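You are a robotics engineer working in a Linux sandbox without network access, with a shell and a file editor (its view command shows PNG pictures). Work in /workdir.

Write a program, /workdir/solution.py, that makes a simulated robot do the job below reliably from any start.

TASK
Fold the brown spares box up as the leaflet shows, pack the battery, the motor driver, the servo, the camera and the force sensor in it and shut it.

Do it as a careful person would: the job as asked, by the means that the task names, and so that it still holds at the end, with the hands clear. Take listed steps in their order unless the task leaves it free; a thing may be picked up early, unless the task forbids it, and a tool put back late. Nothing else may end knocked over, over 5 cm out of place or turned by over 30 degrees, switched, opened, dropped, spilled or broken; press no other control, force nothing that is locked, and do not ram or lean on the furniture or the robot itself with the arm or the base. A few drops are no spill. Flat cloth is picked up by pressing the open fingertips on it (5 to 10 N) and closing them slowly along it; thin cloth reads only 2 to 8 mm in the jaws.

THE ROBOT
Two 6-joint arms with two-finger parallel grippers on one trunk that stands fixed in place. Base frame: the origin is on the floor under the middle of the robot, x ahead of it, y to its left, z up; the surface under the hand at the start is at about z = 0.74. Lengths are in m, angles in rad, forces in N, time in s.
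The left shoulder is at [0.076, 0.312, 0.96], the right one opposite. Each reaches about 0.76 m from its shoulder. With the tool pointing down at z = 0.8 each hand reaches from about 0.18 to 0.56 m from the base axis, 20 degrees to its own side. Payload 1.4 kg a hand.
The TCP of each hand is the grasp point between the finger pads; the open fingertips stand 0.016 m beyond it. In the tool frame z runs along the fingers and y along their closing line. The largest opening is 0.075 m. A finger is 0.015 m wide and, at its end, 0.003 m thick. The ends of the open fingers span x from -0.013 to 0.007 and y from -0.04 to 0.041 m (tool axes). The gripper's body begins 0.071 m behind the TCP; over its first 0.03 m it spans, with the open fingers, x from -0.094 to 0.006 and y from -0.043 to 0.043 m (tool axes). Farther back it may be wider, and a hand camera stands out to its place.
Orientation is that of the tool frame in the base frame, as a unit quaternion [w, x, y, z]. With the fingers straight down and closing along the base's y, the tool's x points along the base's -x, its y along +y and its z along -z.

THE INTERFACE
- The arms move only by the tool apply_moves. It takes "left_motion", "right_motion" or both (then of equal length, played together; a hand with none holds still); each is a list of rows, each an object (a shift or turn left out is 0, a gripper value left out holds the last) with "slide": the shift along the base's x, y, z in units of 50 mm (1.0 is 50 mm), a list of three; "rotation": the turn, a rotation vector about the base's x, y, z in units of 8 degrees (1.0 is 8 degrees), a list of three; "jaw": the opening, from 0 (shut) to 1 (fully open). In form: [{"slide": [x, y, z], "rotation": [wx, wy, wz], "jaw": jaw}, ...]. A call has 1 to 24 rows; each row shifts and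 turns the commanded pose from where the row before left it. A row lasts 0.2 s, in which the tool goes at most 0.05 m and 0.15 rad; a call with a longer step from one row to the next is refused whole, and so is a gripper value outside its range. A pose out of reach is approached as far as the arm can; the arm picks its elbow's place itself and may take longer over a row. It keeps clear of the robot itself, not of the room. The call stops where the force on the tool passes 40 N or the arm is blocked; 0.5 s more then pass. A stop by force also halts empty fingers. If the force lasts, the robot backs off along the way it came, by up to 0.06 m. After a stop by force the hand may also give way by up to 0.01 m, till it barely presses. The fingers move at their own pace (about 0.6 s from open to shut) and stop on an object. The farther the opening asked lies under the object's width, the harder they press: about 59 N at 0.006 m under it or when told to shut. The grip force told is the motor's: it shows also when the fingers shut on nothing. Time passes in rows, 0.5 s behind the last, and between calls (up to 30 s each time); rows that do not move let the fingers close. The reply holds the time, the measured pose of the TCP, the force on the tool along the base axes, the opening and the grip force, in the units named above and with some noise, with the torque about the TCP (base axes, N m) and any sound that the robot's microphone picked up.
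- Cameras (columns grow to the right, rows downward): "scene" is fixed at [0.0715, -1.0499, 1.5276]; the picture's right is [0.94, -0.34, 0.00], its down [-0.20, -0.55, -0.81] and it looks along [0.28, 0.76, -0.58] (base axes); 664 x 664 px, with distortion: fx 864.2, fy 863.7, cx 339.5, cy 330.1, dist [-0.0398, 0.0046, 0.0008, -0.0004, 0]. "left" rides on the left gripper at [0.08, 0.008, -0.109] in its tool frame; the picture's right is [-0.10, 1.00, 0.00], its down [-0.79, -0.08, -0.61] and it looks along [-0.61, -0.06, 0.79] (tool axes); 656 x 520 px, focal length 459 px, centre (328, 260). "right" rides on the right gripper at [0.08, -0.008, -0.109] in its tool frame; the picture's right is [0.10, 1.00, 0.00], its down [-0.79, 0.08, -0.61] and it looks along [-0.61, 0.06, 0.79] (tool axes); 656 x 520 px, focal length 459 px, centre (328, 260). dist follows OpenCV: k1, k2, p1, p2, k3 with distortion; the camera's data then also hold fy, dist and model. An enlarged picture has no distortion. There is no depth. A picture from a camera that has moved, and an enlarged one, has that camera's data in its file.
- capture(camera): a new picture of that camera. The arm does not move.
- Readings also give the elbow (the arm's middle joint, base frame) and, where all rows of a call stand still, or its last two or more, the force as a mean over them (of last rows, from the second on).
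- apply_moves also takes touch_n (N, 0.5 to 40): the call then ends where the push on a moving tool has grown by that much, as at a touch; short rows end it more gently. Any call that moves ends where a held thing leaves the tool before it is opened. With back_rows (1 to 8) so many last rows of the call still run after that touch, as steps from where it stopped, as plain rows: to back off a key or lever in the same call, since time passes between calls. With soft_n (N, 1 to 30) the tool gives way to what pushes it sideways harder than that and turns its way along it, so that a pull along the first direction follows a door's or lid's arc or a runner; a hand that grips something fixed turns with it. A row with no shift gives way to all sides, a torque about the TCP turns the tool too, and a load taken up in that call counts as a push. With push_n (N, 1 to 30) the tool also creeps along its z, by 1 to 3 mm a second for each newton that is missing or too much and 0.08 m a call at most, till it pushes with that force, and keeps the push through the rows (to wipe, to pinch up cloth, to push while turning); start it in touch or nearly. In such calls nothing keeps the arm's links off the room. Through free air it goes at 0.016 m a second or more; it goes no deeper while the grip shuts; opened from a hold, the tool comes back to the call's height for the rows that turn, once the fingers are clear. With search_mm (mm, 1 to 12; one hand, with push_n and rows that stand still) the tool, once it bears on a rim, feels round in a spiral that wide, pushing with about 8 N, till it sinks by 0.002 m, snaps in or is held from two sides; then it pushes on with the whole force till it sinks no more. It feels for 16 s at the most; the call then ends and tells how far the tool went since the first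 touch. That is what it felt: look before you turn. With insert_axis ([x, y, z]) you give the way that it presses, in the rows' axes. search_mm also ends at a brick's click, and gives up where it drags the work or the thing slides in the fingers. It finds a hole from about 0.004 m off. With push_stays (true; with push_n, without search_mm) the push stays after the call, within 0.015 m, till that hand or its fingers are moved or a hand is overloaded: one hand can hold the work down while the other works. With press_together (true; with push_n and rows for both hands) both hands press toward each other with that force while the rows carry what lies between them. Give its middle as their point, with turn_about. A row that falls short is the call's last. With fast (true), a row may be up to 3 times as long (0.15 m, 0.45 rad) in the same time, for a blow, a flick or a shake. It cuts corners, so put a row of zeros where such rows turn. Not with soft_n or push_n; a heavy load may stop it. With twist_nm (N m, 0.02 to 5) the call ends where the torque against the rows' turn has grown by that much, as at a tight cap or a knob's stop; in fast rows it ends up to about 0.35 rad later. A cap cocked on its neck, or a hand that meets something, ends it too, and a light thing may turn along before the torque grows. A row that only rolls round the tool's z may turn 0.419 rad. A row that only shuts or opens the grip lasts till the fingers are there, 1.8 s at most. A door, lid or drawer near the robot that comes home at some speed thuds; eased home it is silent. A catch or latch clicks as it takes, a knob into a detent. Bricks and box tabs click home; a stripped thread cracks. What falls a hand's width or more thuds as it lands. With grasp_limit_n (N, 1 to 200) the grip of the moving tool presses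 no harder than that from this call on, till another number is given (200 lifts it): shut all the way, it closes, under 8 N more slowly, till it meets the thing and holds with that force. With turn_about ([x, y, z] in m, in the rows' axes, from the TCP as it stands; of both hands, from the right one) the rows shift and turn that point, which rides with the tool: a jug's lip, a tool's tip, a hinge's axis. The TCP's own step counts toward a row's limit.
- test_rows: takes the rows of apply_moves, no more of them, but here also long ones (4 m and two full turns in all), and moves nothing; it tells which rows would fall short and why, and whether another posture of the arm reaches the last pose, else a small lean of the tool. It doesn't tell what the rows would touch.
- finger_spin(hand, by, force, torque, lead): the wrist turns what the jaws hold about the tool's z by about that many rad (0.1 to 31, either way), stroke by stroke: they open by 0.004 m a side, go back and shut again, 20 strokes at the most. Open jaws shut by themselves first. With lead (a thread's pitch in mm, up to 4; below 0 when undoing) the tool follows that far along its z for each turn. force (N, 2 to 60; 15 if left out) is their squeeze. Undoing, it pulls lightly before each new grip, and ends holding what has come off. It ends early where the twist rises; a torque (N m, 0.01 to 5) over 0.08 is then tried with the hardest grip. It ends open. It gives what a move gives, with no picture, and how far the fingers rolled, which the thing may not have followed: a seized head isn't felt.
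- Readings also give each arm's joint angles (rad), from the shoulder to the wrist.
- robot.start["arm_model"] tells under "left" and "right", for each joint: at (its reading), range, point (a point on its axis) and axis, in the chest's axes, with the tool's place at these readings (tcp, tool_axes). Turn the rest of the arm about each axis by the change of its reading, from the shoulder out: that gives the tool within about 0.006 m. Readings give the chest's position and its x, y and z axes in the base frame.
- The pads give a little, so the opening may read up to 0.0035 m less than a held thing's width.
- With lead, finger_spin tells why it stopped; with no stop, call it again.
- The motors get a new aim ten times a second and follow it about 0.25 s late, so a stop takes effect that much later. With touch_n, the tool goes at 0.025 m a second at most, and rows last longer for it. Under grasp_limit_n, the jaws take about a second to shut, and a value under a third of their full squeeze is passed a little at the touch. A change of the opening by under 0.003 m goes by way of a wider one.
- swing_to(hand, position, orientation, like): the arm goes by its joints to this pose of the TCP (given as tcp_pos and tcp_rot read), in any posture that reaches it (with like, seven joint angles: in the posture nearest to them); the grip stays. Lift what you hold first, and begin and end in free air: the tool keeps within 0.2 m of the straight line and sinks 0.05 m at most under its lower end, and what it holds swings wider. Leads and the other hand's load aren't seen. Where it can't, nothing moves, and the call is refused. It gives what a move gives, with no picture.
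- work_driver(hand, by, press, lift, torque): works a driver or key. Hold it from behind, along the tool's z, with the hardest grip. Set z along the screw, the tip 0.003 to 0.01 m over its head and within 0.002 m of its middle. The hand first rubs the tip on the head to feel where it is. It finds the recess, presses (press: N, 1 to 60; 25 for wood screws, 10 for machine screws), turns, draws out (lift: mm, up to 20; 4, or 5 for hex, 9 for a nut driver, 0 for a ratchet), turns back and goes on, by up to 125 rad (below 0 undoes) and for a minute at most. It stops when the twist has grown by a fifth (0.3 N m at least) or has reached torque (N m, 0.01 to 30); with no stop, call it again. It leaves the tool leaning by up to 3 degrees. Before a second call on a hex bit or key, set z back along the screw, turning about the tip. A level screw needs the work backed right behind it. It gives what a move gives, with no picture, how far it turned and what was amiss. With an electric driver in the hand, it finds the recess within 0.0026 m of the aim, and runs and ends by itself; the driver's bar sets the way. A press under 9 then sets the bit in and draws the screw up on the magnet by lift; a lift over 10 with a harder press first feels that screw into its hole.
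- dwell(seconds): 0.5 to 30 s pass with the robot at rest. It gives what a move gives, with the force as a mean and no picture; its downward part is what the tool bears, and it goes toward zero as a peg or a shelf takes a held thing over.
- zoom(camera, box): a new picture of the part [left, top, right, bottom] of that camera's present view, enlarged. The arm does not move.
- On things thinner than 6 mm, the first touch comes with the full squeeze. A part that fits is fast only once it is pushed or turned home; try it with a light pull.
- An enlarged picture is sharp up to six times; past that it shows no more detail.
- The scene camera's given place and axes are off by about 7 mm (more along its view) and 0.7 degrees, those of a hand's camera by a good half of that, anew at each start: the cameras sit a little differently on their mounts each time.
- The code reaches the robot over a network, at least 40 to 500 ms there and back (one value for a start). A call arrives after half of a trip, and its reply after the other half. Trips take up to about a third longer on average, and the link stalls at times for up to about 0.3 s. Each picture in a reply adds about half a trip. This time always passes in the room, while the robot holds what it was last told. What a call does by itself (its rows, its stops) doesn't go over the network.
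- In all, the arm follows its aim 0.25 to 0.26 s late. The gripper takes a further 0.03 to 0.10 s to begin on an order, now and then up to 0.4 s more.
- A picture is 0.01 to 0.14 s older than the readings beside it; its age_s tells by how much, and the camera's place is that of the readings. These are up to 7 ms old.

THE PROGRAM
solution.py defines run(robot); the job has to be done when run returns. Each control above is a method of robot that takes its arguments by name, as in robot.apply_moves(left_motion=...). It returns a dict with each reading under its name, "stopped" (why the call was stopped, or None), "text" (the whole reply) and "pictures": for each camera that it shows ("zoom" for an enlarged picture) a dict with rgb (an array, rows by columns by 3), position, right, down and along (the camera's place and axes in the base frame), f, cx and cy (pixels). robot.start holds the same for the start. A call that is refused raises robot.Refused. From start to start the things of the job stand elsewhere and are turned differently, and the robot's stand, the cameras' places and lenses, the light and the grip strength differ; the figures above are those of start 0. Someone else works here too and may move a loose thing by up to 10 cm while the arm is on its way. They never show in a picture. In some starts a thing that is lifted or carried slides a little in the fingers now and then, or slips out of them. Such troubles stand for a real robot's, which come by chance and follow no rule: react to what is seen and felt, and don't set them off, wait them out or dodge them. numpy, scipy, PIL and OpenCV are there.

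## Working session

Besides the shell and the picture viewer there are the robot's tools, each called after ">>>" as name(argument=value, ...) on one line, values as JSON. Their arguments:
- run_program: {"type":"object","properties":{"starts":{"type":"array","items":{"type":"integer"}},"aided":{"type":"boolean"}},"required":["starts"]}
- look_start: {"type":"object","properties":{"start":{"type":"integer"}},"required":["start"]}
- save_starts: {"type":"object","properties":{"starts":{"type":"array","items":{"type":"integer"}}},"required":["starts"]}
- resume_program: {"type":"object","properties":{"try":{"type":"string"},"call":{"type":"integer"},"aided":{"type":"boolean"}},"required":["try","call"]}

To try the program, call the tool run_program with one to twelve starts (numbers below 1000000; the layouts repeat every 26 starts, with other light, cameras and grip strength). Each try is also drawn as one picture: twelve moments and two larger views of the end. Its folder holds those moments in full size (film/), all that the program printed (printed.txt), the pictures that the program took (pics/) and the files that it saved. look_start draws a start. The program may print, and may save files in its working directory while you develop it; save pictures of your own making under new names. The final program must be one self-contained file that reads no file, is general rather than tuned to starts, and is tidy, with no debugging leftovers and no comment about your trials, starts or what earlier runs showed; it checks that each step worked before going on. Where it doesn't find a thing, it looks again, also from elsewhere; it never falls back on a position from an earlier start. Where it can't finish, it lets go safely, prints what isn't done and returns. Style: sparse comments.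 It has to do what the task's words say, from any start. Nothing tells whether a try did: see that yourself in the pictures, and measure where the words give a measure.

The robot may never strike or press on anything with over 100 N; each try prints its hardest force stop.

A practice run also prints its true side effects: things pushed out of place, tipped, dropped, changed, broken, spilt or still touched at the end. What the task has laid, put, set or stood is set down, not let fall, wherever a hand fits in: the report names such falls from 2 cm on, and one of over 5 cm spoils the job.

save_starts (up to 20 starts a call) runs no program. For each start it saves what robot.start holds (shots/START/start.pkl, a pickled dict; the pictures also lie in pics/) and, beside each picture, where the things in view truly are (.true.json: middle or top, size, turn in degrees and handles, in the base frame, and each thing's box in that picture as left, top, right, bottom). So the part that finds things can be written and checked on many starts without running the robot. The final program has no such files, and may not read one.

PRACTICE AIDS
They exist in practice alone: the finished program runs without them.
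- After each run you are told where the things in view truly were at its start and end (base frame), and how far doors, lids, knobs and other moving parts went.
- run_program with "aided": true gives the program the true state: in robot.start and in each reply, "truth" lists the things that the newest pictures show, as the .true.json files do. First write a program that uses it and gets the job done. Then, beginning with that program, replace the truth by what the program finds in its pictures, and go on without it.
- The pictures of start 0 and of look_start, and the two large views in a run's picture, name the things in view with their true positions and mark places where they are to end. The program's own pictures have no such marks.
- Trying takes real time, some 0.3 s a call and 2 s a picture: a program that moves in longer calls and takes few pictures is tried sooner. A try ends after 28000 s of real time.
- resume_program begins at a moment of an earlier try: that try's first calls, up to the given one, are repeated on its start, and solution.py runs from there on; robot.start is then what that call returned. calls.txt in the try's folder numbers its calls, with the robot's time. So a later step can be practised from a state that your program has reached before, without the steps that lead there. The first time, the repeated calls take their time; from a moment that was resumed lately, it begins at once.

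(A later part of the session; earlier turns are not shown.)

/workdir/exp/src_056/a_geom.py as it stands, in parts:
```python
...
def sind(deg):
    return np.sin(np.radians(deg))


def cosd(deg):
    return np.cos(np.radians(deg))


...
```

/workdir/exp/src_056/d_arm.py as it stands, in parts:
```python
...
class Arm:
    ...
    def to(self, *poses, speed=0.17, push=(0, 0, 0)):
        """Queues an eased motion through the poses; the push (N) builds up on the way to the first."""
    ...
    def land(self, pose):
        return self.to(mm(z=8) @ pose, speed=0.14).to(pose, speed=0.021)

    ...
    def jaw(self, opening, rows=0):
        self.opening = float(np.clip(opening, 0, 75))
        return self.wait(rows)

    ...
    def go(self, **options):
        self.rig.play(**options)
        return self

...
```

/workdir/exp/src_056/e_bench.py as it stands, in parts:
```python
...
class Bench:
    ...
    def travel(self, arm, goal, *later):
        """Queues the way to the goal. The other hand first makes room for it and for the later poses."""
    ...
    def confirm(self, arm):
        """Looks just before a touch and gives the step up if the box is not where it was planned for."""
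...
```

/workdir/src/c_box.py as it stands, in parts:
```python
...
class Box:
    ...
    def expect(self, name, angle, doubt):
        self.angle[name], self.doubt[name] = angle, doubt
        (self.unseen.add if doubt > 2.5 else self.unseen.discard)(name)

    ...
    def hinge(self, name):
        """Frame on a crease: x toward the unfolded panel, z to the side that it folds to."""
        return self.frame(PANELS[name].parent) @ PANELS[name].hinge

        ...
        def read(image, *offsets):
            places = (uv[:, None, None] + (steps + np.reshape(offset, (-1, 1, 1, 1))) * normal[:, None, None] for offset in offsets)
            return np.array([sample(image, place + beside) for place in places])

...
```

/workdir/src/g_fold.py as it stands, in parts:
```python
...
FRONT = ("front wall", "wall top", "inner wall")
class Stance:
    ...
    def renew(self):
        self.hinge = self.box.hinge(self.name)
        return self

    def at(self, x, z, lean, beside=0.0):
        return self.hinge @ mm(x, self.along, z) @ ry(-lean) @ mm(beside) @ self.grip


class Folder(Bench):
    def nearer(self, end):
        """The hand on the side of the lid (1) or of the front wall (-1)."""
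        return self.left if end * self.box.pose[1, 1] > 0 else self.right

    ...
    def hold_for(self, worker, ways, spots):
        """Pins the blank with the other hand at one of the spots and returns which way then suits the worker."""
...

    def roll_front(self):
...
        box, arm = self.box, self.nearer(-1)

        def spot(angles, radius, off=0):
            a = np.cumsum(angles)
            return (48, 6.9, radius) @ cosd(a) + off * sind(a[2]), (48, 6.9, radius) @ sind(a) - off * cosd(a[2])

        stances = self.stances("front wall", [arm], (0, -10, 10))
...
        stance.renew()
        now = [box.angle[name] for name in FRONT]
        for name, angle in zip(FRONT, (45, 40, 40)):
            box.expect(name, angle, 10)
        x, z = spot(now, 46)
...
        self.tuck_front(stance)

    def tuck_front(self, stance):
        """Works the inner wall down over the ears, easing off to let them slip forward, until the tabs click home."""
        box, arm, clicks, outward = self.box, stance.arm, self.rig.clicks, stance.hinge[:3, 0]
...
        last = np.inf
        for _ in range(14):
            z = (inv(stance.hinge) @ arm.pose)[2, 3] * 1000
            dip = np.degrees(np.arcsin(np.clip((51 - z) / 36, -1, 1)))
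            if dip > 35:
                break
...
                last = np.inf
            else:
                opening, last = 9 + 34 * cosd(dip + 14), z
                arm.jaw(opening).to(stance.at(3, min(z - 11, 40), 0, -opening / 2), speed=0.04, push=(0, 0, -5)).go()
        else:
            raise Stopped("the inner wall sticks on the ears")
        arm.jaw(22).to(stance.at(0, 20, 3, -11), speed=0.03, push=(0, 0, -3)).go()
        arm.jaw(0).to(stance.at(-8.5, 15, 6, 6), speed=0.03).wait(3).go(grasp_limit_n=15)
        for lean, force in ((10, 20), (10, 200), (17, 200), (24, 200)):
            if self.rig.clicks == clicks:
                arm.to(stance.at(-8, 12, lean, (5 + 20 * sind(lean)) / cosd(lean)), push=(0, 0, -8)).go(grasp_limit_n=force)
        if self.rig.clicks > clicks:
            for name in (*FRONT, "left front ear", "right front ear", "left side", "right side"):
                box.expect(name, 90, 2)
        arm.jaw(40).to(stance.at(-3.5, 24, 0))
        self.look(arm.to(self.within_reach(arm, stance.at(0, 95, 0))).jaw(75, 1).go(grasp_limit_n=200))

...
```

>>> resume_program(try="050_start7", call=198, aided=true)

```text
start 7: the program ran to its end; ended at 449 s after 31 calls; force stops 0; side effects: spares is still touched; spares front is still touched; spares inner is still touched; picture: runs/057_start7/film.png
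truly, at the start (base frame, m): brown spares box middle [0.429, -0.003, 0.741], turned 4.0 degrees; battery middle [0.605, 0.455, 0.749], turned 95.0 degrees; brown spares box inside top [0.428, -0.001, 0.743], turned 4.0 degrees; motor driver middle [0.534, 0.351, 0.749], turned -92.0 degrees; servo middle [0.293, -0.195, 0.75], turned -96.0 degrees; camera middle [0.519, -0.249, 0.75], turned -110.0 degrees; force sensor middle [0.336, 0.433, 0.749], turned -4.0 degrees; brown spares box left lid wing middle [0.309, 0.209, 0.741], turned to 0.0 degrees (shut 90.0, open 0.0); brown spares box lid middle [0.415, 0.213, 0.741], turned to 0.0 degrees (shut 90.0, open 0.0); brown spares box left back ear middle [0.306, 0.099, 0.741], turned to 0.0 degrees (shut 90.0, open 0.0); brown spares box lid flap middle [0.408, 0.313, 0.741], turned to 0.0 degrees (shut 90.0, open 0.0); brown spares box back wall middle [0.421, 0.107, 0.741], turned to -0.0 degrees (shut 90.0, open 0.0); brown spares box right lid wing middle [0.52, 0.223, 0.741], turned to 0.0 degrees (shut 90.0, open 0.0); brown spares box left side middle [0.313, -0.011, 0.741], turned to 0.0 degrees (shut 90.0, open 0.0); brown spares box right back ear middle [0.537, 0.114, 0.741], turned to 0.0 degrees (shut 90.0, open 0.0); top tool chest drawer middle [0.611, -0.7, 0.872], slid to 0.0 (shut 0.0, open 0.375)
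truly, at the end (base frame, m): brown spares box middle [0.377, 0.021, 0.741], turned 0.0 degrees; battery middle [0.605, 0.455, 0.749], turned 95.0 degrees; brown spares box inside top [0.377, 0.023, 0.743], turned 0.0 degrees; motor driver middle [0.534, 0.351, 0.749], turned -92.0 degrees; servo middle [0.293, -0.2, 0.75], turned -102.0 degrees; camera middle [0.519, -0.249, 0.75], turned -110.0 degrees; force sensor middle [0.336, 0.433, 0.749], turned -4.0 degrees; brown spares box wall top middle [0.377, -0.064, 0.793], turned to 17.9 degrees (shut 90.0, open 0.0); brown spares box inner wall middle [0.377, -0.039, 0.799], turned to 64.7 degrees (shut 90.0, open 0.0); brown spares box front wall middle [0.377, -0.065, 0.766], turned to 90.8 degrees (shut 90.0, open 0.0); brown spares box left back ear middle [0.309, 0.111, 0.769], turned to 75.4 degrees (shut 90.0, open 0.0); brown spares box left front ear middle [0.31, -0.061, 0.77], turned to 92.3 degrees (shut 90.0, open 0.0); brown spares box left side middle [0.282, 0.021, 0.765], turned to 80.9 degrees (shut 90.0, open 0.0); brown spares box back wall middle [0.378, 0.132, 0.742], turned to 0.3 degrees (shut 90.0, open 0.0); brown spares box right front ear middle [0.443, -0.062, 0.77], turned to 92.3 degrees (shut 90.0, open 0.0); brown spares box right back ear middle [0.447, 0.11, 0.769], turned to 76.4 degrees (shut 90.0, open 0.0)
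truly, parts that move: brown spares box left lid wing turns from 90 (shut) to 0 (open) degrees: 0 at the start, 0 to 0 on the way, 0 at the end; brown spares box lid turns from 90 (shut) to 0 (open) degrees: 0 at the start, -0.1 to 0 on the way, -0.1 at the end; brown spares box left back ear turns from 90 (shut) to 0 (open) degrees: 0 at the start, 0 to 75.4 on the way, 75.4 at the end; brown spares box lid flap turns from 90 (shut) to 0 (open) degrees: 0 at the start, 0 to 0 on the way, 0 at the end; brown spares box back wall turns from 90 (shut) to 0 (open) degrees: -0 at the start, -0 to 0.3 on the way, 0.3 at the end; brown spares box right lid wing turns from 90 (shut) to 0 (open) degrees: 0 at the start, 0 to 0 on the way, 0 at the end; brown spares box left side turns from 90 (shut) to 0 (open) degrees: 0 at the start, 0 to 80.9 on the way, 80.9 at the end; brown spares box right back ear turns from 90 (shut) to 0 (open) degrees: 0 at the start, 0 to 76.4 on the way, 76.4 at the end
```

```bash
cd /workdir; ./lg 057 200 | cut -c1-190; ls runs/057*/pics | grep png | tr '\n' ' '
```

```text
#198 t399 | box 376,22,0 rbe=76 lbe=75 rs=83 ls=81 lfe=75 rfe=64
  #199 fit 218/245 box 379,27,1.5 cam -0,-0,-1,4,0,0 iw=16~4
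hold 3 130 0.024 3.34 False
#200 t403 l -30,42,43 d -3,0,0 F 4,-2,-2 w75.2 | box 376,22,0
  #201 fit 246/298 box 380,28,1.5 cam 0,-0,0,10,5,0 iw=17~2
  #201 fit 248/298 box 380,28,1.5 cam 0,-0,0,10,5,0 iw=17~2
  #201 fit 248/299 box 380,28,1.5 cam 0,-0,0,10,5,0 iw=17~2
#202 t407 l -30,42,3 d -3,1,-1 F -4,4,26 w75.1 | box 377,21,0
#203 t410 r -14,-154,39 d -2,1,2 F -2,-1,1 w74.6 | box 377,21,0 iw=8 wt=8
  #204 fit 100/111 box 380,28,1.4 cam 0,0,1,0,-7,-0 wt=0~0(8) iw=16~1(8)
#205 t416 r -14,-132,64 d 0,-3,-1 F 2,-4,-2 w1.7 | box 377,21,0 fw=22 iw=50 wt=18
#206 t418 r -14,-90,90 d 2,-6,2 F -2,-6,-0 w2.2 | box 377,21,0 ls=78 lfe=86 rfe=85 fw=75 iw=12 wt=6
#207 t419 r -14,-184,89 d -2,0,-1 F 4,1,-1 w49.9 | box 377,21,0 rs=74 lfe=76 fw=35 iw=31 wt=10
#208 t421 r -14,-176,49 d -2,1,1 F -1,0,1 w49.9 | box 377,21,0 rfe=65
#209 t422 r -14,-145,68 d -1,4,2 F 2,-1,-2 w49.9 | box 377,21,0 lfe=78 rfe=74 fw=52 iw=33 wt=11
#210 t424 r -14,-117,75 d -1,3,2 F -3,-3,0 w49.8 | box 377,21,0 lfe=82 rfe=80 fw=65 iw=38 wt=13
#211 t425 r -14,-88,72 d -1,3,3 F -4,-3,2 w49.9 | box 377,21,0 lfe=86 rfe=85 fw=78 iw=45 wt=16
#212 t426 r -14,-74,61 d -1,4,5 F -2,-2,2 w49.9 | box 377,21,0 lfe=88 rfe=93 fw=86 iw=50 wt=18
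#213 t428 r -14,-69,48 d -2,7,15 F 3,-7,17 w49.8 | box 377,21,0 ls=76 lfe=116 rfe=109 fw=95 iw=44 wt=16
#214 t429 r -14,-68,49 d -1,7,10 F -2,-5,10 w41.4 | box 377,21,0 ls=74 lfe=126 rfe=121 fw=97 iw=49 wt=18
#215 t430 r -14,-66,41 d -2,6,15 F 4,-5,26 w42.2 | box 377,21,0 ls=73 lfe=128 rfe=125 fw=98 iw=53 wt=24
#216 t431 r -14,-66,41 d -2,6,14 F 5,-6,25 w42.2 | box 377,21,0 wt=25
#217 t433 r -14,-69,53 d -1,4,4 F 3,-2,2 w42.9 | box 377,21,0 ls=74 lfe=109 rfe=110 fw=95 wt=19
#218 t434 r -14,-66,41 d -3,1,16 F 6,-8,28 w42.2 | box 377,21,0 ls=76 lfe=112 rfe=116 fw=96 iw=57 wt=20
#219 t436 r -14,-69,53 d -1,4,3 F 6,-1,4 w42.9 | box 377,21,0 lfe=108 rfe=106 fw=94 iw=54
#220 t437 r -14,-66,41 d -3,-1,15 F 7,-7,28 w42.0 | box 377,21,0 ls=77 iw=62 wt=19
#221 t439 r -14,-69,53 d -1,3,3 F 3,-1,1 w43.2 | box 377,21,0 lfe=104 rfe=104 iw=56 wt=20
#222 t440 r -14,-66,41 d -3,-0,14 F 5,-6,24 w42.1 | box 377,21,0 ls=78 rfe=105 iw=67
#223 t442 r -14,-69,53 d -2,3,2 F 3,-2,2 w43.1 | box 377,21,0 rfe=104 fw=93 iw=58
#224 t443 r -14,-66,41 d -2,0,13 F 5,-6,23 w42.3 | box 377,21,0 ls=79 iw=68 wt=21
#225 t445 r -14,-69,53 d -2,2,2 F 4,-1,0 w42.7 | box 377,21,0 lfe=98 rfe=98 fw=92 iw=60 wt=19
#226 t446 r -14,-66,41 d -2,0,11 F 4,-6,20 w42.2 | box 377,21,0 lfe=99 rfe=99 iw=74
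#227 t447 r -14,-67,41 d -2,0,10 F 3,-5,18 w42.2 | box 377,21,0 ls=80 iw=77
#228 t448 r -14,-69,53 d -2,2,1 F 5,-2,-2 w43.0 | box 377,21,0 lfe=92 rfe=92 fw=91 iw=65 wt=18
FAILED the inner wall sticks on the ears
244_left.png 246_left.png 249_right.png 276_scene.png 
```

```bash
cd /workdir && ./py <<'E'
s=open('src/g_fold.py').read()
old=s[s.index("    def roll_front(self"):s.index("        last = np.inf\n        for _ in range(14)")]
new='''    def roll_front(self):
        """Sweeps the front wall up and the inner wall over the ears with the back of one finger."""
        box, arm = self.box, self.nearer(-1)

        def spot(angles, radius, off=0):
            a = np.cumsum(angles)
            return (48, 6.9, radius) @ cosd(a) + off * sind(a[2]), (48, 6.9, radius) @ sind(a) - off * cosd(a[2])

        stances = self.stances("front wall", [arm], (0, -10, 10))
        places = ((100, 0, -42), (-20, 70, -30, 25), (-20, 45, 0), (-5, 15, 12))
        ways = [(stance.cost, 42, [stance.at(*place) for place in places]) for stance in stances]
        stance = stances[self.hold_for(arm, ways, [(abs(x) / 5 + y / 4, x, y) for x in (-30, 0, 30) for y in (42, 55)])]
        x, z = spot([box.angle[name] for name in FRONT], 46)
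        self.confirm(self.travel(arm.jaw(75), stance.renew().at(x - 25, z + 40, -20)))
        stance.renew()
        now = [box.angle[name] for name in FRONT]
        for name, angle in zip(FRONT, (45, 40, 40)):
            box.expect(name, angle, 10)
        x, z = spot(now, 46)
        start = (x + 5, max(z - 14, -0.5)) if sum(now) < 67 else spot(now, 34, 12)
        arm.jaw(0).to(stance.at(start[0] + 8, max(z, start[1]) + 15, -42)).land(stance.at(*start, -42)).go()
        for angles in [now] * (sum(now) < 40) + [(0, 25, 20), (8, 38, 24)]:
            x, z = spot(np.maximum(angles, now), 46)
            if now[0] < 20:
                arm.to(stance.at(x - 9, max(z - 14, 0), -42), speed=0.05).go()
        for angles in np.maximum([(30, 34, 20), (55, 34, 20), (76, 35, 21), (86, 42, 26), (87, 52, 32)], now):
            opening = np.clip(angles[0] - 20, 0, 50)
            push = 1.5 * (cosd(angles[0]) * stance.hinge[:3, 2] - sind(angles[0]) * stance.hinge[:3, 0])
            arm.jaw(opening).to(stance.at(*spot(angles, 34, 3), -42 + opening / 4, opening / 2), speed=0.06, push=push).go()
        self.tuck_front(stance)

    def tuck_front(self, stance):
        """Works the inner wall down over the ears, easing off to let them slip forward, until the tabs click home."""
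        box, arm, clicks, outward = self.box, stance.arm, self.rig.clicks, stance.hinge[:3, 0]
        arm.jaw(42).to(stance.at(3, 40, -22, -21), speed=0.05, push=-outward).go()
'''
s=s.replace(old,new)
s=s.replace("arm.jaw(42).to(stance.at(1, 42, -28, -21), speed=0.08, push=-3 * outward).go()","arm.jaw(42).to(stance.at(3, 42, -28, -21), speed=0.08, push=-2 * outward).go()")
s=s.replace("if z > last - 2:","if z > last - 1:")
s=s.replace("stance.at(1, min(z - 11, 40), 0, -opening / 2), speed=0.04, push=(0, 0, -5) - 2 * outward)","stance.at(3, min(z - 11, 40), 0, -opening / 2), speed=0.04, push=(0, 0, -5))")
open('src/g_fold.py','w').write(s)
E
./mk f6 050_start7 198
```

```text
(no output)
```

>>> resume_program(try="050_start7", call=198, aided=true)

```text
start 7: the program ran to its end; ended at 413 s after 7 calls; force stops 0; side effects: spares is still touched; spares back is still touched; picture: runs/058_start7/film.png
truly, at the start (base frame, m): brown spares box middle [0.429, -0.003, 0.741], turned 4.0 degrees; battery middle [0.605, 0.455, 0.749], turned 95.0 degrees; brown spares box inside top [0.428, -0.001, 0.743], turned 4.0 degrees; motor driver middle [0.534, 0.351, 0.749], turned -92.0 degrees; servo middle [0.293, -0.195, 0.75], turned -96.0 degrees; camera middle [0.519, -0.249, 0.75], turned -110.0 degrees; force sensor middle [0.336, 0.433, 0.749], turned -4.0 degrees; brown spares box left lid wing middle [0.309, 0.209, 0.741], turned to 0.0 degrees (shut 90.0, open 0.0); brown spares box lid middle [0.415, 0.213, 0.741], turned to 0.0 degrees (shut 90.0, open 0.0); brown spares box left back ear middle [0.306, 0.099, 0.741], turned to 0.0 degrees (shut 90.0, open 0.0); brown spares box lid flap middle [0.408, 0.313, 0.741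], turned to 0.0 degrees (shut 90.0, open 0.0); brown spares box back wall middle [0.421, 0.107, 0.741], turned to -0.0 degrees (shut 90.0, open 0.0); brown spares box right lid wing middle [0.52, 0.223, 0.741], turned to 0.0 degrees (shut 90.0, open 0.0); brown spares box left side middle [0.313, -0.011, 0.741], turned to 0.0 degrees (shut 90.0, open 0.0); brown spares box right back ear middle [0.537, 0.114, 0.741], turned to 0.0 degrees (shut 90.0, open 0.0); top tool chest drawer middle [0.611, -0.7, 0.872], slid to 0.0 (shut 0.0, open 0.375)
truly, at the end (base frame, m): brown spares box middle [0.377, 0.021, 0.741], turned 0.0 degrees; battery middle [0.605, 0.455, 0.749], turned 95.0 degrees; brown spares box inside top [0.377, 0.022, 0.743], turned 0.0 degrees; motor driver middle [0.534, 0.351, 0.749], turned -92.0 degrees; servo middle [0.293, -0.2, 0.75], turned -102.0 degrees; camera middle [0.519, -0.249, 0.75], turned -110.0 degrees; force sensor middle [0.336, 0.433, 0.749], turned -4.0 degrees; brown spares box inner wall middle [0.376, -0.143, 0.749], turned to 7.8 degrees (shut 90.0, open 0.0); brown spares box left back ear middle [0.308, 0.111, 0.769], turned to 75.4 degrees (shut 90.0, open 0.0); brown spares box wall top middle [0.376, -0.117, 0.742], turned to 7.7 degrees (shut 90.0, open 0.0); brown spares box back wall middle [0.378, 0.132, 0.741], turned to 0.1 degrees (shut 90.0, open 0.0); brown spares box left side middle [0.282, 0.021, 0.765], turned to 80.6 degrees (shut 90.0, open 0.0); brown spares box front wall middle [0.376, -0.09, 0.742], turned to 0.0 degrees (shut 90.0, open 0.0); brown spares box right back ear middle [0.446, 0.11, 0.768], turned to 76.4 degrees (shut 90.0, open 0.0); brown spares box left front ear middle [0.309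, -0.07, 0.77], turned to 74.9 degrees (shut 90.0, open 0.0); brown spares box right front ear middle [0.445, -0.075, 0.768], turned to 64.2 degrees (shut 90.0, open 0.0)
truly, parts that move: brown spares box left lid wing turns from 90 (shut) to 0 (open) degrees: 0 at the start, 0 to 0.3 on the way, 0.3 at the end; brown spares box lid turns from 90 (shut) to 0 (open) degrees: 0 at the start, -0.1 to 0 on the way, -0.1 at the end; brown spares box left back ear turns from 90 (shut) to 0 (open) degrees: 0 at the start, 0 to 75.4 on the way, 75.4 at the end; brown spares box lid flap turns from 90 (shut) to 0 (open) degrees: 0 at the start, 0 to 0 on the way, 0 at the end; brown spares box back wall turns from 90 (shut) to 0 (open) degrees: -0 at the start, -0 to 0.2 on the way, 0.1 at the end; brown spares box right lid wing turns from 90 (shut) to 0 (open) degrees: 0 at the start, 0 to 0 on the way, 0 at the end; brown spares box left side turns from 90 (shut) to 0 (open) degrees: 0 at the start, 0 to 80.6 on the way, 80.6 at the end; brown spares box right back ear turns from 90 (shut) to 0 (open) degrees: 0 at the start, 0 to 76.4 on the way, 76.4 at the end
```

```bash
cd /workdir; ./lg 058 200 | cut -c1-190; ls runs/058*/pics | grep png | tr '\n' ' '
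```

```text
#198 t399 | box 376,22,0 rbe=76 lbe=75 rs=83 ls=81 lfe=75 rfe=64
  #199 fit 218/245 box 379,27,1.5 cam -0,-0,-1,4,0,0 iw=16~4
hold 3 96 0.038 3.34 False
#200 t403 l -30,55,43 d -3,0,1 F 4,-2,-2 w75.2 | box 376,22,0
  #201 fit 279/318 box 380,29,1.5 cam 0,-0,-0,9,3,0 iw=17~2
#202 t406 l -30,55,3 d -3,1,-1 F -3,5,26 w74.5 | box 377,21,0
#203 t409 r -14,-161,54 d -1,1,2 F -3,-1,0 w74.6 | box 377,21,0 iw=8 wt=8
  #204 fit 174/211 box 379,28,1.5 cam -0,0,1,-4,-3,0 wt=0~0(8) iw=16~1(8)
  #204 fit 173/212 box 379,28,1.5 cam -0,0,1,-4,-3,-0 wt=0~0(8) iw=16~1(8)
  #204 fit 173/212 box 379,28,1.5 cam -0,0,1,-4,-3,-0 wt=0~0(8) iw=16~1(8)
#205 t413 r -14,-191,1 d 0,1,2 F -1,-1,4 w0.1 | box 377,21,0
Traceback (most recent call last):
  File "solution.py", line 1424, in run
    try: _run(R)
         ~~~~^^^
  File "solution.py", line 1348, in run
    b.roll_front()
    ~~~~~~~~~~~~^^
  File "solution.py", line 1254, in roll_front
    for angles in [now] * (sum(now) < 40) + [(0, 25, 20), (8, 38, 24)]:
                  ~~~~~~^~~~~~~~~~~~~~~~~
TypeError: can't multiply sequence by non-int of type 'numpy.bool'

244_left.png 246_left.png 249_right.png 
```

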